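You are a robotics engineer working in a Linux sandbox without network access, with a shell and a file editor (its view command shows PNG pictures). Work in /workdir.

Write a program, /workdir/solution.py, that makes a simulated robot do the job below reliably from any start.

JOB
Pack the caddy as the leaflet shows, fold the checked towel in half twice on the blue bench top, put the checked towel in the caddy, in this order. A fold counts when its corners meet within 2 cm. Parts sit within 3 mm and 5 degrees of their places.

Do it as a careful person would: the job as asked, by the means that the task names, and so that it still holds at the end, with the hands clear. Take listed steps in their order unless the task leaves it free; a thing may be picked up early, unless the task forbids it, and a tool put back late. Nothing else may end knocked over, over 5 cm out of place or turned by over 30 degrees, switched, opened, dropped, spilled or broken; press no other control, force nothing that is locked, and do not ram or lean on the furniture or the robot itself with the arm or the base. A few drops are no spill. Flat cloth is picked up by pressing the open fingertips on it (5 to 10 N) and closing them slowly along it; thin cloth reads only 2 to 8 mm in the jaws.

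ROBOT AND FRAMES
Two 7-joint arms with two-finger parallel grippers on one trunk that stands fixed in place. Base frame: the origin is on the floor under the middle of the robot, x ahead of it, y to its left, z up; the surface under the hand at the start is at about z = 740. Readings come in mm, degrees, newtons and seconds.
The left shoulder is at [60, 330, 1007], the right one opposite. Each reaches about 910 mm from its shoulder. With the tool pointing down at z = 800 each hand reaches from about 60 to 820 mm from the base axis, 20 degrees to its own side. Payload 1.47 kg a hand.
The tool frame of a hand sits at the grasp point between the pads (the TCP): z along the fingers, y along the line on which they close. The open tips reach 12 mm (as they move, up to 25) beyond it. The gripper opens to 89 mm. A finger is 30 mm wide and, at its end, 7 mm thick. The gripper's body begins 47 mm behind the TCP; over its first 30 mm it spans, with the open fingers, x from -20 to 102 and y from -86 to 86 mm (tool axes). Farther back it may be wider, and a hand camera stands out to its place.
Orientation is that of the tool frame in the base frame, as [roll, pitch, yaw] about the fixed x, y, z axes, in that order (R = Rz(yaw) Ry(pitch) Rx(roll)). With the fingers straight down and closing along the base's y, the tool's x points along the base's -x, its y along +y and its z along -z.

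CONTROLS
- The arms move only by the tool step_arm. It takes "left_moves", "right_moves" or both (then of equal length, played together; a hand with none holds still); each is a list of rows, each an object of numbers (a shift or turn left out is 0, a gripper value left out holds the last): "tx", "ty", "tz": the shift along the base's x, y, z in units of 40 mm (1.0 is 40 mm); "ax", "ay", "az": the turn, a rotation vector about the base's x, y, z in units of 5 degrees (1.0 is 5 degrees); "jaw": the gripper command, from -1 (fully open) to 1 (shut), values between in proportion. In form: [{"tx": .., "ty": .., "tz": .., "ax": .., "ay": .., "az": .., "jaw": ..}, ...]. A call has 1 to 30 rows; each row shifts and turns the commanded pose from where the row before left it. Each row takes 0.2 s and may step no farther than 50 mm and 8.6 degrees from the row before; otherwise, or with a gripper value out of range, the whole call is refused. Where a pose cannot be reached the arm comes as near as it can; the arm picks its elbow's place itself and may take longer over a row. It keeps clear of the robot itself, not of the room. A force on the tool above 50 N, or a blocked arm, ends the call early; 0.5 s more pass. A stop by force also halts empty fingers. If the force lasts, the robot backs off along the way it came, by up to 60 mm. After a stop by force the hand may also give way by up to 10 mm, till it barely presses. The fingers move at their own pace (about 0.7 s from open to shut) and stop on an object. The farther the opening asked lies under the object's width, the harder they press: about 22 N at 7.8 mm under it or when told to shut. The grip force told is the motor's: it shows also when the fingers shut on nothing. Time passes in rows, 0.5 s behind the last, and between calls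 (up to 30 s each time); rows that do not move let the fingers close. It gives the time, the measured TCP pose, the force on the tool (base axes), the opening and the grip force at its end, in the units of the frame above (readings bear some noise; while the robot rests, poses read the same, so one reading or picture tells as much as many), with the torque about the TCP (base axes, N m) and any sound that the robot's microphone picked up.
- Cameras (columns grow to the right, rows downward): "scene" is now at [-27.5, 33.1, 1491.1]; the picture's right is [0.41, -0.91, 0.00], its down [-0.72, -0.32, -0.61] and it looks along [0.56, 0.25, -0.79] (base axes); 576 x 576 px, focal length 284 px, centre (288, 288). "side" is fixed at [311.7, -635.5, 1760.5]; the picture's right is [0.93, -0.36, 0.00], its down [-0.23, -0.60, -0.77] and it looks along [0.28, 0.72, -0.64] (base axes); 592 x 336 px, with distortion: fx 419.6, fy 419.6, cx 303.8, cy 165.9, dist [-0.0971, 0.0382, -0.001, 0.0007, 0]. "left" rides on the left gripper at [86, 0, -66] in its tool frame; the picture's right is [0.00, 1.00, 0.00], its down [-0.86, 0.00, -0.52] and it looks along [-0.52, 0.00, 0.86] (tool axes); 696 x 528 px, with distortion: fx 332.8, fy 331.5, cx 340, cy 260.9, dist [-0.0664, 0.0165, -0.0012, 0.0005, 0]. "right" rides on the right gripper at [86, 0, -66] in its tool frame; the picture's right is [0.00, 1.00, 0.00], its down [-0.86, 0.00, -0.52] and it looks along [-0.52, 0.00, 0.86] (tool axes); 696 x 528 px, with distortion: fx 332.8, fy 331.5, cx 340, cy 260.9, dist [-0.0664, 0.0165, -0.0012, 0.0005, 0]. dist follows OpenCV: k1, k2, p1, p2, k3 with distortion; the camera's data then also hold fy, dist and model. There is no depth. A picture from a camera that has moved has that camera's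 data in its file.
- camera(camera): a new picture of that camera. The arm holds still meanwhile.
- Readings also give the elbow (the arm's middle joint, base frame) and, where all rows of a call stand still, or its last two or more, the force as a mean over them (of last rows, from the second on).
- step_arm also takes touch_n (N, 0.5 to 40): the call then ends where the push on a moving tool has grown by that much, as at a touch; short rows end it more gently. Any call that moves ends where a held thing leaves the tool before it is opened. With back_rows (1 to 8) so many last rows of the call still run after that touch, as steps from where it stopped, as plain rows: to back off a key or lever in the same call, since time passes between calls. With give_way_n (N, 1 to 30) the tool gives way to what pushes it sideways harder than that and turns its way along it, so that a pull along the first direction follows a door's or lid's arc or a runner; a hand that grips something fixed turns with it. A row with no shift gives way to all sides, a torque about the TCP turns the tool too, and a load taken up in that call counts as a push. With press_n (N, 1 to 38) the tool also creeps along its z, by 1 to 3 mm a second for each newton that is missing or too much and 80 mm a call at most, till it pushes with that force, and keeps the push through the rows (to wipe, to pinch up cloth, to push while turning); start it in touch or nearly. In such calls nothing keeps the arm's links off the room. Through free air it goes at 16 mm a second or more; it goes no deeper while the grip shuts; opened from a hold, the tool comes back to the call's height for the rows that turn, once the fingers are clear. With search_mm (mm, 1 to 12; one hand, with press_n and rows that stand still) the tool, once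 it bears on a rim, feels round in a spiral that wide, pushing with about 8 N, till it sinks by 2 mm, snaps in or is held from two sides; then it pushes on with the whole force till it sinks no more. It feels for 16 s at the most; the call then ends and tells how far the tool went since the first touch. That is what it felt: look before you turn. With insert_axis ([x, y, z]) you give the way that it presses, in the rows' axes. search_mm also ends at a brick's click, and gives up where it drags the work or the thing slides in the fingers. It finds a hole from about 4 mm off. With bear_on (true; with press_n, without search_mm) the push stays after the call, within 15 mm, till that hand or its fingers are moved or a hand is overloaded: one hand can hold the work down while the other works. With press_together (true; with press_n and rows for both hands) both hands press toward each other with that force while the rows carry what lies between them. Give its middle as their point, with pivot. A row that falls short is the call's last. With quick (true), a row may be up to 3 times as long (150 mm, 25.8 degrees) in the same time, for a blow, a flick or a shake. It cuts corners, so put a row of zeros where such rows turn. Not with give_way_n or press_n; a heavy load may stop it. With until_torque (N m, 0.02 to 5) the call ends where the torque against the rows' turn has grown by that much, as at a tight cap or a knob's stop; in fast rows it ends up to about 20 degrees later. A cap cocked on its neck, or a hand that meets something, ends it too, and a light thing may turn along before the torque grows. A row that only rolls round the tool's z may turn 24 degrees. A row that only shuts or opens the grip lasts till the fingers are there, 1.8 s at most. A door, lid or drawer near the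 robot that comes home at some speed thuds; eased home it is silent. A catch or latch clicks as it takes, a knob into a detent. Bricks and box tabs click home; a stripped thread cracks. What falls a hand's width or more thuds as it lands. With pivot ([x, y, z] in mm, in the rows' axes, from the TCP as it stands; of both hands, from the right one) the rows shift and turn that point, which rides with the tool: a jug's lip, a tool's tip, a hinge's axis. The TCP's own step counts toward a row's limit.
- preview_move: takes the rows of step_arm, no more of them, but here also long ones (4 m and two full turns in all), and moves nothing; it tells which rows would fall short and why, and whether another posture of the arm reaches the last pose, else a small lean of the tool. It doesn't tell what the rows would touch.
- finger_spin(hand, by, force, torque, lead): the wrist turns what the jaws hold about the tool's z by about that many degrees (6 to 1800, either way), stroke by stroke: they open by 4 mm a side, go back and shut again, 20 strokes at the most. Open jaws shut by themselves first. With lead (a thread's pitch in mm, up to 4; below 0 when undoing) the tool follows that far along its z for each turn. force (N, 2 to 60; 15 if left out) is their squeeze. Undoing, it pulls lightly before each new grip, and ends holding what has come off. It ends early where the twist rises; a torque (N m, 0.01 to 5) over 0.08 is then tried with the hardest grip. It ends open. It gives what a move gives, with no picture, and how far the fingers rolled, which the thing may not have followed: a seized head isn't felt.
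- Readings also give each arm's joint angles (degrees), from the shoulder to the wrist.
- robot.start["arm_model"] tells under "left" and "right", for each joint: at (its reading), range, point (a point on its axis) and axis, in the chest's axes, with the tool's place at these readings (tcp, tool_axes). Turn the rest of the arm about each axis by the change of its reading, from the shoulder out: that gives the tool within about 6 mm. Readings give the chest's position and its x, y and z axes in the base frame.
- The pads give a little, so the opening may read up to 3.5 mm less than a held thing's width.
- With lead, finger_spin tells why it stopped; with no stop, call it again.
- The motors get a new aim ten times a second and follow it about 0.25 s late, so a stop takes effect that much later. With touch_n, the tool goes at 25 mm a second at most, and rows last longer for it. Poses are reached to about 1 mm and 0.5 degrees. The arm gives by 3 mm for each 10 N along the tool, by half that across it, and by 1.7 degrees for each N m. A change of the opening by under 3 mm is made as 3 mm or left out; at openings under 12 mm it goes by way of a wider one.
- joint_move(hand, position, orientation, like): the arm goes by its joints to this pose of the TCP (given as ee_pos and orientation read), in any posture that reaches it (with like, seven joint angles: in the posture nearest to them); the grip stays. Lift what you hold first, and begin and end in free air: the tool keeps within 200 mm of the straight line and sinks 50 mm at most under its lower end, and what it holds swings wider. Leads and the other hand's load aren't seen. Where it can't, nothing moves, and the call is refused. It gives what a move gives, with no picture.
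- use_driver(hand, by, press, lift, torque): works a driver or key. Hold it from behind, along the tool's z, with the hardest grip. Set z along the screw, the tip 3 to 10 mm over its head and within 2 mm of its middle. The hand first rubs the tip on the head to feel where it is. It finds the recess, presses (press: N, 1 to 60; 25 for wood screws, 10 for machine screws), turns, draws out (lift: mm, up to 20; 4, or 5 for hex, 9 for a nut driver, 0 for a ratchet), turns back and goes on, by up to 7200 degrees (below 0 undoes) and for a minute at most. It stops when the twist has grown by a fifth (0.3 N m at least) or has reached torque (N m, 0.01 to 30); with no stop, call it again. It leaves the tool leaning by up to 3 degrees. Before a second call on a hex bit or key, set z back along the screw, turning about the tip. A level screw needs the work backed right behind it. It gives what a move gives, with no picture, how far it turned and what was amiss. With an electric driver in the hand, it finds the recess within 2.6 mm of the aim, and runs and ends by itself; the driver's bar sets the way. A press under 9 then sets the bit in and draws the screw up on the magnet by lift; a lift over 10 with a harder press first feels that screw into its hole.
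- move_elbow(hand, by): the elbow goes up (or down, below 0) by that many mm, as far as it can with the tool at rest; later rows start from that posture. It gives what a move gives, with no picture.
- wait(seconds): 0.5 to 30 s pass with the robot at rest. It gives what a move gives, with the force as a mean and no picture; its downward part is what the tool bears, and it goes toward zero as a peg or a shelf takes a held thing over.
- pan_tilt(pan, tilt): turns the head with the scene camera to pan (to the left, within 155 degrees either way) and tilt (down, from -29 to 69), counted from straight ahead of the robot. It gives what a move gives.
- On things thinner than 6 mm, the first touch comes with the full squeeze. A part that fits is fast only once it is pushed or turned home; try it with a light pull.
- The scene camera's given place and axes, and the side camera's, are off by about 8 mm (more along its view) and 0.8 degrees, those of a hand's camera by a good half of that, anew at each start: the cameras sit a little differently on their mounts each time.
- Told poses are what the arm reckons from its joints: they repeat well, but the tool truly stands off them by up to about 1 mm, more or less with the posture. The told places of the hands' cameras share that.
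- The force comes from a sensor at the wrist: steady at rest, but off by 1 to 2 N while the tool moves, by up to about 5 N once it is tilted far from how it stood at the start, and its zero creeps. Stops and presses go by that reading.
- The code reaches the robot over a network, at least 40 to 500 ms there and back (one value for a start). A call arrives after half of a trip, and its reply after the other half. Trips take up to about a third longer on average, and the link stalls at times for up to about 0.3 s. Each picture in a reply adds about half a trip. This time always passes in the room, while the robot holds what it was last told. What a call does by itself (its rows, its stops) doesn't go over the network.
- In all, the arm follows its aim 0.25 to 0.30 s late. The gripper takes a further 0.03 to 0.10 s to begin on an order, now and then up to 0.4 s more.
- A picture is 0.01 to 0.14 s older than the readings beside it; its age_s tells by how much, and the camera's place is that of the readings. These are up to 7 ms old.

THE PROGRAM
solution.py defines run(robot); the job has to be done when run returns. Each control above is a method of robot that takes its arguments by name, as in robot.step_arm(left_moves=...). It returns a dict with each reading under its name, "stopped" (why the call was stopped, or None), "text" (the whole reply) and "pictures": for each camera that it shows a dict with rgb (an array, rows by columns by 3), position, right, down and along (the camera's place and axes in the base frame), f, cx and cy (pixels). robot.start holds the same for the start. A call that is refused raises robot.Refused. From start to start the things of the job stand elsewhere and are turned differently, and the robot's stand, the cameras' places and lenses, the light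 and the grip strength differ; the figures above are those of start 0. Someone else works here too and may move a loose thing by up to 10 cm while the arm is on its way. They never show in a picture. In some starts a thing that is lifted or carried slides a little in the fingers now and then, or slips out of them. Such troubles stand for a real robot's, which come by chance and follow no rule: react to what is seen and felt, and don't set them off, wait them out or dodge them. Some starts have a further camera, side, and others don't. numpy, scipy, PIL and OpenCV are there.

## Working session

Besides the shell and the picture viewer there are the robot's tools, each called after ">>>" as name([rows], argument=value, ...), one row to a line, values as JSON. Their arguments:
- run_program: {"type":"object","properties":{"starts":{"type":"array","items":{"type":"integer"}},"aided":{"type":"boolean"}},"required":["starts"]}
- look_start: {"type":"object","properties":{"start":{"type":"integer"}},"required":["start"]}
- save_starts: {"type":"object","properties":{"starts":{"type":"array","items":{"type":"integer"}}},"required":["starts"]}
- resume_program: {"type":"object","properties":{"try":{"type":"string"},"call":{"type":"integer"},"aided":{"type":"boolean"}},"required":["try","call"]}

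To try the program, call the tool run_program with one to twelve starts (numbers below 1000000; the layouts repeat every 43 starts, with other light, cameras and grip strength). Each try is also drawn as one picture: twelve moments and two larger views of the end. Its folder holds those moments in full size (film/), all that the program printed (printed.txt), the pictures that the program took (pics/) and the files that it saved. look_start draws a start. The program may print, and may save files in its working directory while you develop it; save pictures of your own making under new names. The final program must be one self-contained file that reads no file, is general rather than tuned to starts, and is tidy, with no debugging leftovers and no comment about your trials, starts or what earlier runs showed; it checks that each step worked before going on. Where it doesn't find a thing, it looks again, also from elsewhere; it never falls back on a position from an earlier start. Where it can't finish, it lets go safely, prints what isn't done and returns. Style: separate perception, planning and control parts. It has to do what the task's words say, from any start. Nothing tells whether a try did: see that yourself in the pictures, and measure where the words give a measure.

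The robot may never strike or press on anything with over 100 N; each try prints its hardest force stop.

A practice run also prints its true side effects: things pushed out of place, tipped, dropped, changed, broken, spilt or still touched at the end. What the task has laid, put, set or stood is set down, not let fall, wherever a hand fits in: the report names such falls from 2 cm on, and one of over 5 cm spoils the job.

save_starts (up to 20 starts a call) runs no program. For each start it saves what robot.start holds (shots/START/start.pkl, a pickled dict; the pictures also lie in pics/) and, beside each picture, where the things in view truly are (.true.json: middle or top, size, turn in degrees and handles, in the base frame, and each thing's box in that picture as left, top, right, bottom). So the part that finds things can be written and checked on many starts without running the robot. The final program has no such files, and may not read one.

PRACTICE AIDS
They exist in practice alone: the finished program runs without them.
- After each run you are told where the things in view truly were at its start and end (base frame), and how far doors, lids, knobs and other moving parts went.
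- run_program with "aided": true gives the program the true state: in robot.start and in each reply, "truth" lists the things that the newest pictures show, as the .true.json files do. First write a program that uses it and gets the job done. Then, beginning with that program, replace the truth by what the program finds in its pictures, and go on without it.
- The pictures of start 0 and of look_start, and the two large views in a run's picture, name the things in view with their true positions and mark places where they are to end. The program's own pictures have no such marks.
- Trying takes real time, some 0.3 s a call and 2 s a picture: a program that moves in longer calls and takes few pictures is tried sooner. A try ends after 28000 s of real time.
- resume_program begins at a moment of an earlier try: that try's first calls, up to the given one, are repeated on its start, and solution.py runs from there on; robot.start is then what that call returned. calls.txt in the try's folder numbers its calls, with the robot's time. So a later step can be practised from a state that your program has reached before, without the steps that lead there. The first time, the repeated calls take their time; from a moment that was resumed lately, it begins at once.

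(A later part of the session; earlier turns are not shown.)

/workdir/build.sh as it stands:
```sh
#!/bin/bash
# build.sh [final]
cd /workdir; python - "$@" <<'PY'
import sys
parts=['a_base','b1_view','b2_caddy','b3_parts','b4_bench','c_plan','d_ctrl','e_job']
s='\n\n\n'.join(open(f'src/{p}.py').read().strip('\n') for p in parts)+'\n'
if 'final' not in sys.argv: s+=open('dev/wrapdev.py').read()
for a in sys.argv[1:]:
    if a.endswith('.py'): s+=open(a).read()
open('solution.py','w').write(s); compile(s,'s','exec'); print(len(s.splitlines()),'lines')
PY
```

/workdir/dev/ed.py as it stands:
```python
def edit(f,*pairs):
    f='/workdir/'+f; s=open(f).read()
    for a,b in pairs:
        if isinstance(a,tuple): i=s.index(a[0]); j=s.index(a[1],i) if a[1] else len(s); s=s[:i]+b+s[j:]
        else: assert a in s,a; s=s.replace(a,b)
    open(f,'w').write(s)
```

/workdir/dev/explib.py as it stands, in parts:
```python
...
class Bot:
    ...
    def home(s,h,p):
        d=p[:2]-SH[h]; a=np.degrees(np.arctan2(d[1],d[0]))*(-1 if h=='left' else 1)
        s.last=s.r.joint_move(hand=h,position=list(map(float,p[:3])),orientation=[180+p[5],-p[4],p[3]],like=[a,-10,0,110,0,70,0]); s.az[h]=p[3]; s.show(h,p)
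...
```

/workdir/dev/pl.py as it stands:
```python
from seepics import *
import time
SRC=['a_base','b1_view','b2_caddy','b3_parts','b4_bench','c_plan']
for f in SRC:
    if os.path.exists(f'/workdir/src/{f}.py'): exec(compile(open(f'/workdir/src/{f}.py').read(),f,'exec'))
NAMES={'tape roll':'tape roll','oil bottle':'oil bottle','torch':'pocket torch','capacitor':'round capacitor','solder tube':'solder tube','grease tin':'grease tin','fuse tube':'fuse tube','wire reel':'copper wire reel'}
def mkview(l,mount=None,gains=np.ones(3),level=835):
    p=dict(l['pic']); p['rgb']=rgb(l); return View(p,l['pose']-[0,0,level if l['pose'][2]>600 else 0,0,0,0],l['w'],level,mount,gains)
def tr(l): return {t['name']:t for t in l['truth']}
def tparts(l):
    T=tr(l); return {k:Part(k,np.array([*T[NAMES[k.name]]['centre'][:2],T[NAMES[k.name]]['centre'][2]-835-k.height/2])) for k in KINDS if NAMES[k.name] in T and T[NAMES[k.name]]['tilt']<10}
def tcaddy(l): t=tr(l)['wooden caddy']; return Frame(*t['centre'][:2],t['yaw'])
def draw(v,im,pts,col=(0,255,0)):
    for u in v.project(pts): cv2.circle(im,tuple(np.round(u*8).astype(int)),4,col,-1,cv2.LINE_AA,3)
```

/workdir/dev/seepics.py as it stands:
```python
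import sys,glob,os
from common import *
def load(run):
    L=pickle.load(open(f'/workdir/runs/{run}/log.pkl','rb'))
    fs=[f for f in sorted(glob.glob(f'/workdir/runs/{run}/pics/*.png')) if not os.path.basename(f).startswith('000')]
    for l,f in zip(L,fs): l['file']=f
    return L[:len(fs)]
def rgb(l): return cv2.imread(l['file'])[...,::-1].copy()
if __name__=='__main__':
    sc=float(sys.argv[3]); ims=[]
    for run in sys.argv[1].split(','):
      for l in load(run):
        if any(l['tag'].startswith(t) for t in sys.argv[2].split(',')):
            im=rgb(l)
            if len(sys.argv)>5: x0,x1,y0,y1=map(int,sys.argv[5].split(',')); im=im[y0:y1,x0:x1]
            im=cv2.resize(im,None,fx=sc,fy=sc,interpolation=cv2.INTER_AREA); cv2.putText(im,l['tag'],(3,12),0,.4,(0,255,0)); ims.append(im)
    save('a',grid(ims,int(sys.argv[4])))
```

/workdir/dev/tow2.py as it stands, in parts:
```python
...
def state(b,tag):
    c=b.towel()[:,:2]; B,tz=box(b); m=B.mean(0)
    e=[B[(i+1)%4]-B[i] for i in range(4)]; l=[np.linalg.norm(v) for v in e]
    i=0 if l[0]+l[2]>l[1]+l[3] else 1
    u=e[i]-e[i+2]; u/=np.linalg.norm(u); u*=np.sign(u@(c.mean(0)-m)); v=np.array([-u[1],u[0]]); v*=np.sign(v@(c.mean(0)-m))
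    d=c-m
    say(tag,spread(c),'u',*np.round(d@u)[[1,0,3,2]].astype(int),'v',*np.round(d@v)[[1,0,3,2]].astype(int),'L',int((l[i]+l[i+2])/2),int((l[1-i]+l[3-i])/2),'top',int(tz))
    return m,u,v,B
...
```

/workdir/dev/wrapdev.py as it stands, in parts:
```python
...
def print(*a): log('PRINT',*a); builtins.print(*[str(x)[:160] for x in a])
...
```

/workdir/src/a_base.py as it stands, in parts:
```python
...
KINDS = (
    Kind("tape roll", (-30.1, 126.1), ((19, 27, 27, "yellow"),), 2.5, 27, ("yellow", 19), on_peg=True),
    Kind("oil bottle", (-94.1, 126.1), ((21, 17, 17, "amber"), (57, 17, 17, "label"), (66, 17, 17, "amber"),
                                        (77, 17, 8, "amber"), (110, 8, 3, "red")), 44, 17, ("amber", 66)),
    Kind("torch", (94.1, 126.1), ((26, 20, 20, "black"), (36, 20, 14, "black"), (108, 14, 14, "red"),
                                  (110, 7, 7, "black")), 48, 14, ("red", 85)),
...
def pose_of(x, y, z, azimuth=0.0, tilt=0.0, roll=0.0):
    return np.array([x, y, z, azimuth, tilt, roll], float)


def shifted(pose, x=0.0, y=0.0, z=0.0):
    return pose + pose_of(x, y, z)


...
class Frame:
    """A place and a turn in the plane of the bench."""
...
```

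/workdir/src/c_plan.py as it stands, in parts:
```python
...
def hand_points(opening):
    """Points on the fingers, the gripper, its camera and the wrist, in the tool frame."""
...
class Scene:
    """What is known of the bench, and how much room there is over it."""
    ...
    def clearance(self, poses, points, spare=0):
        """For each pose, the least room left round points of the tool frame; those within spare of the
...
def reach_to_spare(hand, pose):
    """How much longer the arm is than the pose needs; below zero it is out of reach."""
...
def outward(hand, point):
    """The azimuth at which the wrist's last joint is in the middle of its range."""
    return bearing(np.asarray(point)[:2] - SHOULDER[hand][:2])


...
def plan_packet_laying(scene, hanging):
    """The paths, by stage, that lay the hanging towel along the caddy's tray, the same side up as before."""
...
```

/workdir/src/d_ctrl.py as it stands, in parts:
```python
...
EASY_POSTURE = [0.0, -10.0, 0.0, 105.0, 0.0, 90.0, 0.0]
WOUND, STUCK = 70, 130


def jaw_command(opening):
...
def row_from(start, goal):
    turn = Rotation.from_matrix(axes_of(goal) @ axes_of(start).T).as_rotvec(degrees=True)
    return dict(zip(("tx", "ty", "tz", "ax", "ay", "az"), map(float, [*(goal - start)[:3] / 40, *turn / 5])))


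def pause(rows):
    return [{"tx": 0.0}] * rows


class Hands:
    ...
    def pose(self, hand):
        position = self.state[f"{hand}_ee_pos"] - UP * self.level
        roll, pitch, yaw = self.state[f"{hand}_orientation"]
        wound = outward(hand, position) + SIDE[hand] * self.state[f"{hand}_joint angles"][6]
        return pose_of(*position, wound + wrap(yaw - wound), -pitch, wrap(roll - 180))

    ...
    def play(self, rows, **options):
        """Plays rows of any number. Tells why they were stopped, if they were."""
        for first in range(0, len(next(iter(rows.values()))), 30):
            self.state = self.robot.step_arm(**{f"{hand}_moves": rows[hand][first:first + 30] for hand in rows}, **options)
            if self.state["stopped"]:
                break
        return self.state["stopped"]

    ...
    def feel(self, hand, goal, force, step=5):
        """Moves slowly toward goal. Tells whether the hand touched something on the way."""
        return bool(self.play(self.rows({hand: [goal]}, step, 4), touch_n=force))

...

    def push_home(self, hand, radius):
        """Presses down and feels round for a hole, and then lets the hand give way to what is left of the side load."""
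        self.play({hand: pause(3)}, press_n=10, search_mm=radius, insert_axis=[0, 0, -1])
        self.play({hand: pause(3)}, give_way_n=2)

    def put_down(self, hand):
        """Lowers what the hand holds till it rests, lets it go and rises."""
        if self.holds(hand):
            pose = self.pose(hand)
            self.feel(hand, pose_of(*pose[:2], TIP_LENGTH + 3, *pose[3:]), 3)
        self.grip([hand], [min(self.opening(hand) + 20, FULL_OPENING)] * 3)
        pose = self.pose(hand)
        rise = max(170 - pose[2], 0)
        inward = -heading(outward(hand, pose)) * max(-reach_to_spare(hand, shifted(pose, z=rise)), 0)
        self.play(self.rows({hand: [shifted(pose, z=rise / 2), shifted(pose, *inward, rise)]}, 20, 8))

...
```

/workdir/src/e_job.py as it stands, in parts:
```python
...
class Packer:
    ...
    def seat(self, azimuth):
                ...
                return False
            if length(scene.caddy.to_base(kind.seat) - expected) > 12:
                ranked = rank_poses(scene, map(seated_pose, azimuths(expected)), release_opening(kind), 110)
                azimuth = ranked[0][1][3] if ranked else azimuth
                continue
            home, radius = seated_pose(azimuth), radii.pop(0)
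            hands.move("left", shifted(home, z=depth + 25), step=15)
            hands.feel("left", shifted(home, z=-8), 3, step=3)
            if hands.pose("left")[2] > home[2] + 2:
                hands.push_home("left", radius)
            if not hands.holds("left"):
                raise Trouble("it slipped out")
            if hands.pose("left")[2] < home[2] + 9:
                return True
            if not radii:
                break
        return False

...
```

```bash
cd /workdir/dev; cat > /tmp/e5.py <<'EOF'
from ed import edit
edit('src/d_ctrl.py',
(('    def push_home(','    def put_down('),'''    def push_home(self, hand, radius):
        """Presses down and feels round for a hole, and then backs away from the side load that is left."""
        before = np.array(self.state[f"{hand}_contact_force"])
        self.play({hand: pause(3)}, press_n=10, search_mm=radius, insert_axis=[0, 0, -1])
        load = np.clip(self.state[f"{hand}_contact_force"] - before, -14, 14)
        self.play({hand: [row_from(np.zeros(6), pose_of(*load[:2] * GIVE_PER_NEWTON, 0))] + pause(1)})

'''),
('WOUND, STUCK = 70, 130\n','WOUND, STUCK = 70, 130\nGIVE_PER_NEWTON = 0.5\n'))
edit('src/e_job.py',
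('''            if hands.pose("left")[2] > home[2] + 2:
                hands.push_home("left", radius)
''','''            if 2 < hands.pose("left")[2] - home[2] < depth - 4:
                hands.feel("left", shifted(home, z=-8), 7, step=3)
            if hands.pose("left")[2] > home[2] + 9:
                hands.push_home("left", radius)
'''))
EOF
./py /tmp/e5.py; cat > t_lay.py <<'EOF'
from pl import *
L=pickle.load(open('layouts.pkl','rb'))
for k,(t,corner) in L.items():
    c=Frame(*t['caddy']); out=[]
    for dx,dy,dyaw in ((0,0,0),(15,15,3),(-15,-15,-3),(15,-15,-3),(-15,15,3)):
        cc=Frame(c.x+dx,c.y+dy,c.yaw+dyaw)
        s=Scene(corner=corner,caddy=cc,packed=list(KINDS))
        try:
            p=plan_packet_laying(s,163); poses=sum(p.values(),[])
            out.append('%d/%d/%d'%(min(reach_to_spare('left',q) for q in poses),s.clearance(poses,hand_points(30),spare=1).min(),poses[0][3]-outward('left',poses[0])))
        except Trouble as e: out.append('NONE')
    print(k,t['caddy'],*out)
EOF
./py t_lay.py
```

```text
0 (438.0, 597.0, -180.0) 90/7/-127 75/7/-125 106/7/-129 86/7/-127 93/7/-126
1 (390.0, 712.0, -152.0) 67/7/-115 52/7/-113 82/7/-118 68/7/-116 66/7/-115
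2 (444.0, 643.0, -17.0) 173/7/29 112/7/-134 196/7/25 172/7/29 174/7/30
3 (382.0, 620.0, 80.0) 148/7/-55 130/7/-53 138/7/-58 146/7/-56 148/7/-55
4 (476.0, 703.0, -179.0) 29/7/40 7/7/43 50/7/36 28/7/39 29/7/41
5 (405.0, 749.0, 14.0) 82/7/-119 62/7/-116 101/7/-121 84/7/-120 79/7/-118
6 (363.0, 689.0, 19.0) 140/7/-113 121/7/-110 137/7/-115 141/7/-113 138/7/-113
7 (384.0, 682.0, 72.0) 113/7/-66 94/7/-64 131/7/-69 113/7/-67 112/7/-66
8 (517.0, 629.0, -90.0) 131/7/-46 116/7/-43 145/7/-49 126/7/-47 135/7/-46
9 (385.0, 573.0, -76.0) 76/7/-41 97/7/-37 56/7/-44 79/7/-41 74/7/-41
10 (483.0, 602.0, 179.0) 57/7/-125 41/7/-123 73/7/-127 52/7/-126 61/7/-125
11 (392.0, 657.0, -154.0) 103/7/-114 88/7/-111 117/7/-116 102/7/-114 103/7/-113
12 (389.0, 554.0, 81.0) 141/7/-49 158/7/-46 119/7/-51 145/7/-49 138/7/-49
13 (397.0, 570.0, -17.0) 121/7/-131 137/7/-129 105/7/-132 125/7/-131 118/7/-131
14 (439.0, 640.0, -108.0) 142/7/-70 134/7/-67 124/7/-73 144/7/-71 140/7/-70
15 (379.0, 586.0, -138.0) 104/7/-97 118/7/-95 90/7/-100 107/7/-97 103/7/-97
16 (383.0, 689.0, -109.0) 140/7/-79 127/7/-76 127/7/-82 140/7/-80 139/7/-79
17 (370.0, 560.0, 16.0) 75/7/-103 93/7/-101 57/7/-105 78/7/-103 73/7/-103
18 (343.0, 681.0, 8.0) 146/7/-123 142/7/-121 129/7/-126 144/7/-124 148/7/-123
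19 (492.0, 613.0, -112.0) 128/7/-68 115/7/-65 142/7/-71 124/7/-68 132/7/-67
20 (445.0, 662.0, 101.0) 85/7/-36 67/7/-33 103/7/-39 83/7/-36 86/7/-35
21 (435.0, 689.0, -105.0) 121/7/-71 108/7/-68 135/7/-74 120/7/-72 122/7/-70
22 (430.0, 691.0, -21.0) 171/7/18 149/7/22 188/7/13 171/7/17 171/7/18
23 (376.0, 649.0, -94.0) 102/7/-64 121/7/-61 83/7/-68 102/7/-65 102/7/-64
24 (387.0, 586.0, -106.0) 73/7/-70 91/7/-67 56/7/-73 76/7/-70 71/7/-70
25 (339.0, 761.0, -7.0) 173/7/19 149/7/24 190/7/14 176/7/18 168/7/20
26 (456.0, 590.0, -98.0) 124/7/-56 144/7/-53 105/7/-59 129/7/-56 121/7/-56
27 (424.0, 685.0, -11.0) 160/7/31 101/7/-133 184/7/26 161/7/30 119/7/-135
28 (450.0, 768.0, 16.0) 42/7/-116 22/7/-113 62/7/-118 43/7/-116 40/7/-115
29 (432.0, 685.0, 80.0) 81/7/-56 62/7/-54 99/7/-59 80/7/-57 81/7/-56
30 (424.0, 663.0, 2.0) 125/7/-122 106/7/-119 144/7/-124 124/7/-122 125/7/-121
31 (477.0, 626.0, -169.0) 58/7/-118 43/7/-116 74/7/-120 54/7/-118 62/7/-117
32 (380.0, 702.0, -22.0) 193/7/9 176/7/14 196/7/5 194/7/9 191/7/10
33 (496.0, 670.0, 76.0) 47/7/-55 28/7/-52 66/7/-57 44/7/-55 49/7/-54
34 (418.0, 619.0, -90.0) 113/7/-54 133/7/-51 93/7/-58 115/7/-55 111/7/-54
35 (393.0, 738.0, 98.0) 69/7/-47 51/7/-44 87/7/-50 71/7/-48 67/7/-46
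36 (394.0, 704.0, -104.0) 131/7/-74 118/7/-71 140/7/-78 131/7/-75 131/7/-74
37 (405.0, 585.0, -174.0) 122/7/-123 107/7/-121 137/7/-125 119/7/-123 124/7/-123
38 (381.0, 634.0, -131.0) 130/7/-95 137/7/-92 116/7/-97 131/7/-95 129/7/-94
39 (355.0, 568.0, -10.0) 86/7/-127 102/7/-125 71/7/-128 89/7/-127 85/7/-127
40 (416.0, 641.0, -15.0) 192/7/29 131/7/-133 211/7/25 192/7/29 192/7/30
41 (336.0, 610.0, -174.0) 144/7/-130 129/7/-128 159/7/-132 144/7/-130 144/7/-130
42 (391.0, 688.0, -82.0) 138/7/-54 157/7/-50 118/7/-57 137/7/-54 139/7/-53
```

```bash
cd /workdir; ./build.sh
```

```text
1763 lines
```

>>> run_program(starts=[26,27,29,34,35,36,37,39,40,47,71,46], aided=true)

```text
start 26: the program ran to its end; ended at 453 s after 177 calls; force stops 0; side effects: none; picture: runs/042_start26/film.png
truly, at the start (base frame, mm): wooden caddy middle [456.0, 590.0, 861.0], turned -98.0 degrees; oil bottle middle [766.0, 364.0, 890.0], turned -19.0 degrees; tape roll middle [731.0, 264.0, 844.0], turned -66.0 degrees; round capacitor middle [474.0, -65.0, 869.0], turned 176.0 degrees; pocket torch middle [583.0, 328.0, 890.0], turned -7.0 degrees; grease tin middle [699.0, 389.0, 858.0], turned -90.0 degrees; solder tube middle [625.0, 61.0, 872.0], turned -33.0 degrees; copper wire reel middle [580.0, 400.0, 860.0], turned 87.0 degrees; fuse tube middle [620.0, 171.0, 862.0], turned 58.0 degrees; checked towel middle [411.0, 195.0, 836.0], its own corners [[271.0, 17.0, 836.0], [550.0, 18.0, 836.0], [544.0, 372.0, 836.0], [274.0, 374.0, 836.0]], 99% lying open; blue bench top top [635.0, 395.0, 835.0], turned -90.0 degrees; caddy top [399.0, 599.0, 843.0], turned -98.0 degrees; run capacitor middle [531.0, -278.0, 749.0], turned -82.0 degrees
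truly, at the end (base frame, mm): wooden caddy middle [455.0, 590.0, 861.0], turned -98.0 degrees; oil bottle middle [594.0, 665.0, 898.0], turned 0.0 degrees; tape roll middle [584.0, 602.0, 874.0], turned -53.0 degrees; round capacitor middle [574.0, 539.0, 877.0], turned -100.0 degrees; pocket torch middle [566.0, 479.0, 898.0], turned 10.0 degrees; grease tin middle [533.0, 673.0, 866.0], turned -120.0 degrees; solder tube middle [522.0, 610.0, 880.0], turned -16.0 degrees; copper wire reel middle [515.0, 548.0, 868.0], turned -46.0 degrees; fuse tube middle [505.0, 488.0, 870.0], turned 103.0 degrees; checked towel middle [394.0, 593.0, 846.0], its own corners [[322.0, 515.0, 849.0], [320.0, 514.0, 847.0], [321.0, 513.0, 845.0], [323.0, 513.0, 844.0]], 26% lying open; blue bench top top [635.0, 395.0, 835.0], turned -90.0 degrees; caddy top [397.0, 598.0, 843.0], turned -98.0 degrees
The job is done.

start 27: the program ran to its end; ended at 524 s after 216 calls; force stops 0; side effects: none; picture: runs/042_start27/film.png
truly, at the start (base frame, mm): wooden caddy middle [424.0, 685.0, 861.0], turned -11.0 degrees; oil bottle middle [507.0, 409.0, 890.0], turned -121.0 degrees; tape roll middle [627.0, 110.0, 844.0], turned 109.0 degrees; round capacitor middle [587.0, 221.0, 869.0], turned -65.0 degrees; pocket torch middle [685.0, 410.0, 890.0], turned -149.0 degrees; grease tin middle [681.0, 315.0, 858.0], turned -172.0 degrees; solder tube middle [552.0, -52.0, 872.0], turned -166.0 degrees; copper wire reel middle [670.0, 217.0, 860.0], turned 103.0 degrees; fuse tube middle [663.0, -116.0, 862.0], turned -113.0 degrees; checked towel middle [390.0, 164.0, 836.0], its own corners [[268.0, -27.0, 836.0], [545.0, 2.0, 836.0], [504.0, 353.0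, 836.0], [236.0, 328.0, 836.0]], 100% lying open; blue bench top top [635.0, 395.0, 835.0], turned -90.0 degrees; caddy top [414.0, 628.0, 843.0], turned -11.0 degrees; caddy leaflet middle [704.0, 708.0, 968.0], turned -91.0 degrees
truly, at the end (base frame, mm): wooden caddy middle [424.0, 685.0, 861.0], turned -11.0 degrees; oil bottle middle [355.0, 826.0, 898.0], turned -102.0 degrees; tape roll middle [418.0, 814.0, 874.0], turned -176.0 degrees; round capacitor middle [478.0, 803.0, 877.0], turned -25.0 degrees; pocket torch middle [541.0, 791.0, 898.0], turned -152.0 degrees; grease tin middle [343.0, 766.0, 866.0], turned -112.0 degrees; solder tube middle [407.0, 754.0, 880.0], turned -54.0 degrees; copper wire reel middle [468.0, 743.0, 868.0], turned 114.0 degrees; fuse tube middle [528.0, 731.0, 870.0], turned -148.0 degrees; checked towel middle [406.0, 631.0, 848.0], its own corners [[333.0, 706.0, 852.0], [331.0, 708.0, 847.0], [332.0, 707.0, 845.0], [330.0, 707.0, 844.0]], 25% lying open; blue bench top top [635.0, 395.0, 835.0], turned -90.0 degrees; caddy top [414.0, 628.0, 843.0], turned -11.0 degrees; caddy leaflet middle [704.0, 708.0, 968.0], turned -91.0 degrees; open fan base middle [590.0, -490.0, 775.0], turned -90.0 degrees
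Packing the grease tin: stopped in row 5 (left hand): the held thing left the tool; the commanded pose is now the measured one.
Packing the fuse tube: stopped in row 10 (left hand): the held thing left the tool; the commanded pose is now the measured one.
Packing the wire reel: stopped in row 11 (left hand): the held thing left the tool; the commanded pose is now the measured one.
The job is done.

start 29: the program ran to its end; ended at 450 s after 188 calls; force stops 0; side effects: none; picture: runs/042_start29/film.png
truly, at the start (base frame, mm): wooden caddy middle [432.0, 685.0, 861.0], turned 80.0 degrees; oil bottle middle [716.0, -4.0, 890.0], turned -60.0 degrees; tape roll middle [720.0, 98.0, 844.0], turned 49.0 degrees; round capacitor middle [620.0, -59.0, 869.0], turned 0.0 degrees; pocket torch middle [439.0, 406.0, 890.0], turned -131.0 degrees; grease tin middle [612.0, 353.0, 858.0], turned 165.0 degrees; solder tube middle [500.0, -103.0, 872.0], turned 149.0 degrees; copper wire reel middle [618.0, 214.0, 860.0], turned -56.0 degrees; fuse tube middle [623.0, 142.0, 862.0], turned -23.0 degrees; checked towel middle [391.0, 200.0, 836.0], its own corners [[254.0, 19.0, 836.0], [533.0, 25.0, 836.0], [520.0, 380.0, 836.0], [251.0, 376.0, 836.0]], 100% lying open; blue bench top top [635.0, 395.0, 835.0], turned -90.0 degrees; caddy top [489.0, 675.0, 843.0], turned 80.0 degrees; open fan base middle [590.0, -490.0, 775.0], turned -90.0 degrees; run capacitor middle [530.0, -278.0, 749.0], turned -82.0 degrees; speed switch middle [610.0, -283.0, 750.0], turned -96.0 degrees; cross screw middle [535.0, -683.0, 760.0], turned 90.0 degrees
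truly, at the end (base frame, mm): wooden caddy middle [432.0, 685.0, 861.0], turned 80.0 degrees; oil bottle middle [292.0, 614.0, 898.0], turned 17.0 degrees; tape roll middle [303.0, 676.0, 874.0], turned 123.0 degrees; round capacitor middle [314.0, 738.0, 877.0], turned 92.0 degrees; pocket torch middle [324.0, 798.0, 898.0], turned -86.0 degrees; grease tin middle [352.0, 603.0, 866.0], turned -53.0 degrees; solder tube middle [362.0, 667.0, 880.0], turned -148.0 degrees; copper wire reel middle [374.0, 727.0, 868.0], turned 38.0 degrees; fuse tube middle [384.0, 788.0, 870.0], turned 41.0 degrees; checked towel middle [489.0, 669.0, 846.0], its own corners [[416.0, 593.0, 849.0], [412.0, 591.0, 846.0], [411.0, 598.0, 845.0], [415.0, 595.0, 844.0]], 27% lying open; blue bench top top [635.0, 395.0, 835.0], turned -90.0 degrees; caddy top [489.0, 675.0, 843.0], turned 80.0 degrees; open fan base middle [590.0, -490.0, 775.0], turned -90.0 degrees
Packing the torch: stopped in row 9 (left hand): the held thing left the tool; the commanded pose is now the measured one.
The job is done.

start 34: the program ran to its end; ended at 414 s after 172 calls; force stops 0; side effects: none; picture: runs/042_start34/film.png
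truly, at the start (base frame, mm): wooden caddy middle [418.0, 619.0, 861.0], turned -90.0 degrees; oil bottle middle [525.0, 263.0, 890.0], turned 71.0 degrees; tape roll middle [610.0, 162.0, 844.0], turned -21.0 degrees; round capacitor middle [516.0, -23.0, 869.0], turned -96.0 degrees; pocket torch middle [614.0, 444.0, 890.0], turned -95.0 degrees; grease tin middle [679.0, 351.0, 858.0], turned 165.0 degrees; solder tube middle [504.0, -97.0, 872.0], turned -143.0 degrees; copper wire reel middle [572.0, 69.0, 860.0], turned -115.0 degrees; fuse tube middle [700.0, 12.0, 862.0], turned -172.0 degrees; checked towel middle [352.0, 174.0, 836.0], its own corners [[203.0, 2.0, 836.0], [482.0, -10.0, 836.0], [493.0, 345.0, 836.0], [224.0, 359.0, 836.0]], 100% lying open; blue bench top top [585.0, 395.0, 835.0], turned -90.0 degrees; caddy top [360.0, 620.0, 843.0], turned -90.0 degrees
truly, at the end (base frame, mm): wooden caddy middle [418.0, 619.0, 861.0], turned -90.0 degrees; oil bottle middle [546.0, 713.0, 898.0], turned 147.0 degrees; tape roll middle [545.0, 647.0, 874.0], turned 50.0 degrees; round capacitor middle [544.0, 586.0, 877.0], turned 80.0 degrees; pocket torch middle [543.0, 524.0, 898.0], turned 45.0 degrees; grease tin middle [484.0, 713.0, 866.0], turned 135.0 degrees; solder tube middle [483.0, 649.0, 880.0], turned -102.0 degrees; copper wire reel middle [484.0, 587.0, 868.0], turned 43.0 degrees; fuse tube middle [483.0, 525.0, 870.0], turned -121.0 degrees; checked towel middle [357.0, 614.0, 846.0], its own corners [[296.0, 526.0, 849.0], [294.0, 526.0, 847.0], [297.0, 527.0, 845.0], [299.0, 526.0, 844.0]], 26% lying open; blue bench top top [585.0, 395.0, 835.0], turned -90.0 degrees; caddy top [360.0, 620.0, 843.0], turned -90.0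 degrees; open fan base middle [540.0, -490.0, 775.0], turned -90.0 degrees
The job is done.

start 35: the program ran to its end; ended at 424 s after 175 calls; force stops 0; side effects: none; picture: runs/042_start35/film.png
truly, at the start (base frame, mm): wooden caddy middle [393.0, 738.0, 861.0], turned 98.0 degrees; oil bottle middle [361.0, -8.0, 890.0], turned -118.0 degrees; tape roll middle [576.0, 243.0, 844.0], turned -107.0 degrees; round capacitor middle [528.0, 433.0, 869.0], turned 52.0 degrees; pocket torch middle [572.0, 493.0, 890.0], turned 87.0 degrees; grease tin middle [448.0, 519.0, 858.0], turned -25.0 degrees; solder tube middle [652.0, 293.0, 872.0], turned 142.0 degrees; copper wire reel middle [637.0, 27.0, 860.0], turned 35.0 degrees; fuse tube middle [423.0, 21.0, 862.0], turned 174.0 degrees; checked towel middle [327.0, 222.0, 836.0], its own corners [[193.0, 39.0, 836.0], [472.0, 50.0, 836.0], [453.0, 404.0, 836.0], [183.0, 395.0, 836.0]], 99% lying open; blue bench top top [585.0, 445.0, 835.0], turned -90.0 degrees; caddy top [450.0, 746.0, 843.0], turned 98.0 degrees; caddy leaflet middle [740.0, 585.0, 968.0], turned -96.0 degrees; run capacitor middle [481.0, -228.0, 749.0], turned -82.0 degrees
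truly, at the end (base frame, mm): wooden caddy middle [393.0, 738.0, 861.0], turned 98.0 degrees; oil bottle middle [282.0, 628.0, 898.0], turned -6.0 degrees; tape roll middle [273.0, 690.0, 874.0], turned -27.0 degrees; round capacitor middle [264.0, 753.0, 877.0], turned -5.0 degrees; pocket torch middle [256.0, 813.0, 898.0], turned 98.0 degrees; grease tin middle [342.0, 636.0, 866.0], turned -14.0 degrees; solder tube middle [332.0, 699.0, 880.0], turned -131.0 degrees; copper wire reel middle [324.0, 760.0, 868.0], turned 172.0 degrees; fuse tube middle [316.0, 822.0, 870.0], turned -102.0 degrees; checked towel middle [450.0, 739.0, 846.0], its own corners [[401.0, 644.0, 849.0], [399.0, 643.0, 847.0], [401.0, 643.0, 845.0], [404.0, 643.0, 844.0]], 27% lying open; blue bench top top [585.0, 445.0, 835.0], turned -90.0 degrees; caddy top [450.0, 746.0, 843.0], turned 98.0 degrees; open fan base middle [540.0, -440.0, 775.0], turned -90.0 degrees
The job is done.

start 36: the program ran to its end; ended at 470 s after 176 calls; force stops 0; side effects: none; picture: runs/042_start36/film.png
truly, at the start (base frame, mm): wooden caddy middle [394.0, 704.0, 861.0], turned -104.0 degrees; oil bottle middle [538.0, 157.0, 890.0], turned -12.0 degrees; tape roll middle [454.0, 473.0, 844.0], turned 75.0 degrees; round capacitor middle [711.0, 276.0, 869.0], turned -34.0 degrees; pocket torch middle [539.0, 345.0, 890.0], turned 174.0 degrees; grease tin middle [746.0, 159.0, 858.0], turned -175.0 degrees; solder tube middle [474.0, -69.0, 872.0], turned -174.0 degrees; copper wire reel middle [563.0, 97.0, 860.0], turned -85.0 degrees; fuse tube middle [639.0, 45.0, 862.0], turned 167.0 degrees; checked towel middle [369.0, 166.0, 836.0], its own corners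 [[232.0, -16.0, 836.0], [512.0, -8.0, 836.0], [497.0, 346.0, 836.0], [228.0, 341.0, 836.0]], 100% lying open; blue bench top top [585.0, 395.0, 835.0], turned -90.0 degrees; caddy top [337.0, 718.0, 843.0], turned -104.0 degrees; open fan base middle [540.0, -490.0, 775.0], turned -90.0 degrees; run capacitor middle [480.0, -278.0, 749.0], turned -82.0 degrees; speed switch middle [560.0, -283.0, 750.0], turned -96.0 degrees; cross screw middle [485.0, -683.0, 760.0], turned 90.0 degrees
truly, at the end (base frame, mm): wooden caddy middle [393.0, 703.0, 861.0], turned -104.0 degrees; oil bottle middle [539.0, 764.0, 898.0], turned 57.0 degrees; tape roll middle [523.0, 701.0, 874.0], turned 94.0 degrees; round capacitor middle [508.0, 642.0, 877.0], turned -94.0 degrees; pocket torch middle [493.0, 582.0, 898.0], turned -158.0 degrees; grease tin middle [479.0, 779.0, 866.0], turned 165.0 degrees; solder tube middle [463.0, 717.0, 880.0], turned -147.0 degrees; copper wire reel middle [449.0, 656.0, 868.0], turned 58.0 degrees; fuse tube middle [434.0, 596.0, 870.0], turned -141.0 degrees; checked towel middle [335.0, 710.0, 846.0], its own corners [[255.0, 641.0, 849.0], [253.0, 640.0, 847.0], [253.0, 639.0, 845.0], [256.0, 638.0, 844.0]], 27% lying open; blue bench top top [585.0, 395.0, 835.0], turned -90.0 degrees; caddy top [337.0, 717.0, 843.0], turned -104.0 degrees; open fan base middle [540.0, -490.0, 775.0], turned -90.0 degrees
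The job is done.

start 37: the program ran to its end; ended at 467 s after 173 calls; force stops 0; side effects: none; picture: runs/042_start37/film.png
truly, at the start (base frame, mm): wooden caddy middle [405.0, 585.0, 861.0], turned -174.0 degrees; oil bottle middle [542.0, -95.0, 890.0], turned 41.0 degrees; tape roll middle [614.0, 93.0, 844.0], turned 148.0 degrees; round capacitor middle [524.0, 101.0, 869.0], turned -78.0 degrees; pocket torch middle [543.0, 330.0, 890.0], turned 131.0 degrees; grease tin middle [566.0, 227.0, 858.0], turned 127.0 degrees; solder tube middle [486.0, -43.0, 872.0], turned -10.0 degrees; copper wire reel middle [664.0, 257.0, 860.0], turned 114.0 degrees; fuse tube middle [681.0, -9.0, 862.0], turned 46.0 degrees; checked towel middle [361.0, 195.0, 836.0], its own corners [[221.0, 17.0, 836.0], [500.0, 18.0, 836.0], [494.0, 372.0, 836.0], [224.0, 374.0, 836.0]], 99% lying open; blue bench top top [585.0, 395.0, 835.0], turned -90.0 degrees; caddy top [398.0, 643.0, 843.0], turned -174.0 degrees; caddy leaflet middle [719.0, 589.0, 968.0], turned -98.0 degrees
truly, at the end (base frame, mm): wooden caddy middle [404.0, 584.0, 861.0], turned -174.0 degrees; oil bottle middle [512.0, 469.0, 898.0], turned 100.0 degrees; tape roll middle [448.0, 462.0, 874.0], turned -170.0 degrees; round capacitor middle [386.0, 455.0, 877.0], turned -11.0 degrees; pocket torch middle [324.0, 448.0, 898.0], turned 166.0 degrees; grease tin middle [505.0, 530.0, 866.0], turned 33.0 degrees; solder tube middle [441.0, 522.0, 880.0], turned 118.0 degrees; copper wire reel middle [380.0, 515.0, 868.0], turned 172.0 degrees; fuse tube middle [318.0, 509.0, 870.0], turned 50.0 degrees; checked towel middle [392.0, 646.0, 846.0], its own corners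 [[298.0, 689.0, 849.0], [296.0, 693.0, 847.0], [294.0, 691.0, 845.0], [295.0, 692.0, 844.0]], 27% lying open; blue bench top top [585.0, 395.0, 835.0], turned -90.0 degrees; caddy top [397.0, 641.0, 843.0], turned -174.0 degrees; open fan base middle [540.0, -490.0, 775.0], turned -90.0 degrees
The job is done.

start 39: the program ran to its end; ended at 428 s after 176 calls; force stops 0; side effects: none; picture: runs/042_start39/film.png
truly, at the start (base frame, mm): wooden caddy middle [355.0, 568.0, 861.0], turned -10.0 degrees; oil bottle middle [367.0, -110.0, 890.0], turned 168.0 degrees; tape roll middle [642.0, 209.0, 844.0], turned 98.0 degrees; round capacitor middle [656.0, 112.0, 869.0], turned 103.0 degrees; pocket torch middle [541.0, 316.0, 890.0], turned -77.0 degrees; grease tin middle [529.0, 199.0, 858.0], turned -9.0 degrees; solder tube middle [551.0, -120.0, 872.0], turned -174.0 degrees; copper wire reel middle [666.0, 327.0, 860.0], turned -143.0 degrees; fuse tube middle [646.0, -69.0, 862.0], turned 45.0 degrees; checked towel middle [338.0, 132.0, 836.0], its own corners [[206.0, -53.0, 836.0], [485.0, -39.0, 836.0], [462.0, 315.0, 836.0], [193.0, 304.0, 836.0]], 100% lying open; blue bench top top [585.0, 345.0, 835.0], turned -90.0 degrees; caddy top [345.0, 511.0, 843.0], turned -10.0 degrees; caddy leaflet middle [669.0, 627.0, 968.0], turned -103.0 degrees
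truly, at the end (base frame, mm): wooden caddy middle [356.0, 568.0, 861.0], turned -10.0 degrees; oil bottle middle [287.0, 709.0, 898.0], turned -108.0 degrees; tape roll middle [349.0, 697.0, 874.0], turned 171.0 degrees; round capacitor middle [411.0, 686.0, 877.0], turned -100.0 degrees; pocket torch middle [471.0, 675.0, 898.0], turned -32.0 degrees; grease tin middle [276.0, 648.0, 866.0], turned 62.0 degrees; solder tube middle [339.0, 637.0, 880.0], turned -64.0 degrees; copper wire reel middle [400.0, 626.0, 868.0], turned -82.0 degrees; fuse tube middle [460.0, 615.0, 870.0], turned 114.0 degrees; checked towel middle [341.0, 516.0, 846.0], its own corners [[265.0, 589.0, 849.0], [264.0, 592.0, 847.0], [263.0, 589.0, 845.0], [262.0, 588.0, 844.0]], 27% lying open; blue bench top top [585.0, 345.0, 835.0], turned -90.0 degrees; caddy top [346.0, 511.0, 843.0], turned -10.0 degrees; open fan base middle [540.0, -540.0, 775.0], turned -90.0 degrees; run capacitor middle [480.0, -328.0, 749.0], turned -82.0 degrees
The job is done.

start 40: the program ran to its end; ended at 436 s after 199 calls; force stops 0; side effects: none; picture: runs/042_start40/film.png
truly, at the start (base frame, mm): wooden caddy middle [416.0, 641.0, 861.0], turned -15.0 degrees; oil bottle middle [414.0, -105.0, 890.0], turned -77.0 degrees; tape roll middle [729.0, 288.0, 844.0], turned -168.0 degrees; round capacitor middle [684.0, 89.0, 869.0], turned 12.0 degrees; pocket torch middle [693.0, 164.0, 890.0], turned 63.0 degrees; grease tin middle [522.0, 381.0, 858.0], turned 80.0 degrees; solder tube middle [611.0, -6.0, 872.0], turned 8.0 degrees; copper wire reel middle [536.0, -54.0, 860.0], turned -179.0 degrees; fuse tube middle [524.0, 44.0, 862.0], turned 78.0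 degrees; checked towel middle [331.0, 139.0, 836.0], its own corners [[180.0, -31.0, 836.0], [459.0, -46.0, 836.0], [474.0, 307.0, 836.0], [205.0, 325.0, 836.0]], 99% lying open; blue bench top top [585.0, 345.0, 835.0], turned -90.0 degrees; caddy top [401.0, 585.0, 843.0], turned -15.0 degrees
truly, at the end (base frame, mm): wooden caddy middle [416.0, 641.0, 861.0], turned -15.0 degrees; oil bottle middle [358.0, 787.0, 898.0], turned -17.0 degrees; tape roll middle [420.0, 771.0, 874.0], turned -118.0 degrees; round capacitor middle [605.0, 397.0, 849.0], turned 0.0 degrees; pocket torch middle [539.0, 739.0, 898.0], turned 118.0 degrees; grease tin middle [342.0, 727.0, 866.0], turned 128.0 degrees; solder tube middle [403.0, 711.0, 880.0], turned 107.0 degrees; copper wire reel middle [463.0, 696.0, 868.0], turned 172.0 degrees; fuse tube middle [524.0, 679.0, 870.0], turned 138.0 degrees; checked towel middle [404.0, 581.0, 846.0], its own corners [[471.0, 496.0, 848.0], [472.0, 495.0, 846.0], [475.0, 501.0, 846.0], [476.0, 502.0, 844.0]], 27% lying open; blue bench top top [585.0, 345.0, 835.0], turned -90.0 degrees; caddy top [401.0, 585.0, 843.0], turned -15.0 degrees; open fan base middle [540.0, -540.0, 775.0], turned -90.0 degrees; run capacitor middle [480.0, -328.0, 749.0], turned -82.0 degrees
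Packing the capacitor: stopped in row 15 (left hand): the held thing left the tool; the commanded pose is now the measured one.
Packing the capacitor: there is no way to move the capacitor.
Packing the capacitor: there is no way to move the capacitor.
Packing the capacitor: there is no way to move the capacitor.
Packing the capacitor: there is no way to move the capacitor.
Packing the capacitor: there is no way to move the capacitor.
Packing the capacitor: there is no way to move the capacitor.
Packing the capacitor: there is no way to move the capacitor.
Packing the capacitor: there is no way to move the capacitor.
Packing the capacitor: there is no way to move the capacitor.
Packing the capacitor: there is no way to move the capacitor.
Packing the capacitor: there is no way to move the capacitor.
Not done: packing the capacitor.

start 47: the program ran to its end; ended at 374 s after 152 calls; force stops 0; side effects: none; picture: runs/042_start47/film.png
truly, at the start (base frame, mm): wooden caddy middle [476.0, 703.0, 861.0], turned -179.0 degrees; oil bottle middle [714.0, 80.0, 890.0], turned -10.0 degrees; tape roll middle [780.0, 359.0, 844.0], turned 69.0 degrees; round capacitor middle [736.0, 212.0, 869.0], turned 43.0 degrees; pocket torch middle [591.0, 428.0, 890.0], turned -106.0 degrees; grease tin middle [688.0, 464.0, 858.0], turned 16.0 degrees; solder tube middle [649.0, 10.0, 872.0], turned 116.0 degrees; copper wire reel middle [641.0, 207.0, 860.0], turned -60.0 degrees; fuse tube middle [448.0, 93.0, 862.0], turned 25.0 degrees; checked towel middle [404.0, 313.0, 836.0], its own corners [[307.0, 108.0, 836.0], [579.0, 171.0, 836.0], [494.0, 515.0, 836.0], [230.0, 457.0, 836.0]], 100% lying open; blue bench top top [635.0, 495.0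, 835.0], turned -90.0 degrees; caddy top [474.0, 761.0, 843.0], turned -179.0 degrees
truly, at the end (base frame, mm): wooden caddy middle [476.0, 703.0, 861.0], turned -179.0 degrees; oil bottle middle [573.0, 579.0, 898.0], turned 37.0 degrees; tape roll middle [509.0, 577.0, 874.0], turned 92.0 degrees; round capacitor middle [447.0, 576.0, 877.0], turned -164.0 degrees; pocket torch middle [386.0, 575.0, 898.0], turned -79.0 degrees; grease tin middle [571.0, 640.0, 866.0], turned 166.0 degrees; solder tube middle [507.0, 638.0, 880.0], turned 149.0 degrees; copper wire reel middle [445.0, 636.0, 868.0], turned 1.0 degrees; fuse tube middle [384.0, 635.0, 870.0], turned 110.0 degrees; checked towel middle [385.0, 199.0, 838.0], its own corners [[447.0, 286.0, 840.0], [450.0, 286.0, 838.0], [451.0, 283.0, 837.0], [450.0, 284.0, 836.0]], 26% lying open; blue bench top top [635.0, 495.0, 835.0], turned -90.0 degrees; caddy top [474.0, 761.0, 843.0], turned -179.0 degrees
Giving up: the right hand did not get to its pose.
Not done: the second fold, putting the towel in the caddy.

start 71: the program ran to its end; ended at 351 s after 151 calls; force stops 0; side effects: none; picture: runs/042_start71/film.png
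truly, at the start (base frame, mm): wooden caddy middle [450.0, 768.0, 861.0], turned 16.0 degrees; oil bottle middle [562.0, 64.0, 890.0], turned 10.0 degrees; tape roll middle [727.0, 357.0, 844.0], turned -135.0 degrees; round capacitor middle [834.0, 382.0, 869.0], turned -100.0 degrees; pocket torch middle [587.0, 545.0, 890.0], turned -90.0 degrees; grease tin middle [637.0, 466.0, 858.0], turned -18.0 degrees; solder tube middle [507.0, -10.0, 872.0], turned 52.0 degrees; copper wire reel middle [605.0, 352.0, 860.0], turned -172.0 degrees; fuse tube middle [667.0, 135.0, 862.0], turned 172.0 degrees; checked towel middle [384.0, 288.0, 836.0], its own corners [[251.0, 104.0, 836.0], [530.0, 117.0, 836.0], [508.0, 471.0, 836.0], [239.0, 461.0, 836.0]], 99% lying open; blue bench top top [635.0, 495.0, 835.0], turned -90.0 degrees; caddy top [466.0, 712.0, 843.0], turned 16.0 degrees
truly, at the end (base frame, mm): wooden caddy middle [453.0, 765.0, 861.0], turned 16.0 degrees; oil bottle middle [329.0, 860.0, 898.0], turned 92.0 degrees; tape roll middle [389.0, 878.0, 874.0], turned -47.0 degrees; round capacitor middle [450.0, 896.0, 877.0], turned -69.0 degrees; pocket torch middle [510.0, 913.0, 898.0], turned -60.0 degrees; grease tin middle [346.0, 802.0, 866.0], turned 47.0 degrees; solder tube middle [407.0, 819.0, 880.0], turned -176.0 degrees; copper wire reel middle [466.0, 836.0, 868.0], turned -153.0 degrees; fuse tube middle [526.0, 853.0, 870.0], turned -122.0 degrees; checked towel middle [386.0, 201.0, 838.0], its own corners [[449.0, 287.0, 841.0], [451.0, 290.0, 839.0], [451.0, 285.0, 837.0], [451.0, 285.0, 836.0]], 25% lying open; caddy top [469.0, 709.0, 843.0], turned 16.0 degrees
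Giving up: the right hand did not get to its pose.
Not done: the second fold, putting the towel in the caddy.

start 46: the program ran to its end; ended at 496 s after 204 calls; force stops 0; side effects: none; picture: runs/042_start46/film.png
truly, at the start (base frame, mm): wooden caddy middle [382.0, 620.0, 861.0], turned 80.0 degrees; oil bottle middle [760.0, 83.0, 890.0], turned 40.0 degrees; tape roll middle [583.0, 393.0, 844.0], turned -35.0 degrees; round capacitor middle [520.0, -59.0, 869.0], turned -16.0 degrees; pocket torch middle [646.0, 174.0, 890.0], turned 136.0 degrees; grease tin middle [528.0, 115.0, 858.0], turned 0.0 degrees; solder tube middle [628.0, -67.0, 872.0], turned 79.0 degrees; copper wire reel middle [594.0, 291.0, 860.0], turned -46.0 degrees; fuse tube middle [592.0, 35.0, 862.0], turned 56.0 degrees; checked towel middle [361.0, 145.0, 836.0], its own corners [[221.0, -34.0, 836.0], [500.0, -32.0, 836.0], [494.0, 322.0, 836.0], [224.0, 323.0, 836.0]], 99% lying open; blue bench top top [585.0, 345.0, 835.0], turned -90.0 degrees; caddy top [439.0, 610.0, 843.0], turned 80.0 degrees; open fan base middle [540.0, -540.0, 775.0], turned -90.0 degrees; run capacitor middle [480.0, -328.0, 749.0], turned -82.0 degrees; speed switch middle [560.0, -333.0, 750.0], turned -96.0 degrees
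truly, at the end (base frame, mm): wooden caddy middle [379.0, 618.0, 861.0], turned 80.0 degrees; oil bottle middle [239.0, 547.0, 898.0], turned 168.0 degrees; tape roll middle [250.0, 611.0, 874.0], turned 74.0 degrees; round capacitor middle [260.0, 672.0, 877.0], turned 152.0 degrees; pocket torch middle [271.0, 732.0, 898.0], turned -147.0 degrees; grease tin middle [299.0, 537.0, 866.0], turned 175.0 degrees; solder tube middle [310.0, 599.0, 880.0], turned -169.0 degrees; copper wire reel middle [320.0, 661.0, 868.0], turned 40.0 degrees; fuse tube middle [331.0, 721.0, 870.0], turned 105.0 degrees; checked towel middle [433.0, 601.0, 846.0], its own corners [[360.0, 526.0, 849.0], [358.0, 525.0, 847.0], [357.0, 524.0, 846.0], [358.0, 523.0, 844.0]], 27% lying open; blue bench top top [585.0, 345.0, 835.0], turned -90.0 degrees; caddy top [436.0, 608.0, 843.0], turned 80.0 degrees; open fan base middle [540.0, -540.0, 775.0], turned -90.0 degrees; run capacitor middle [480.0, -328.0, 749.0], turned -82.0 degrees
Packing the fuse tube: it did not go into its seat.
The job is done.
```

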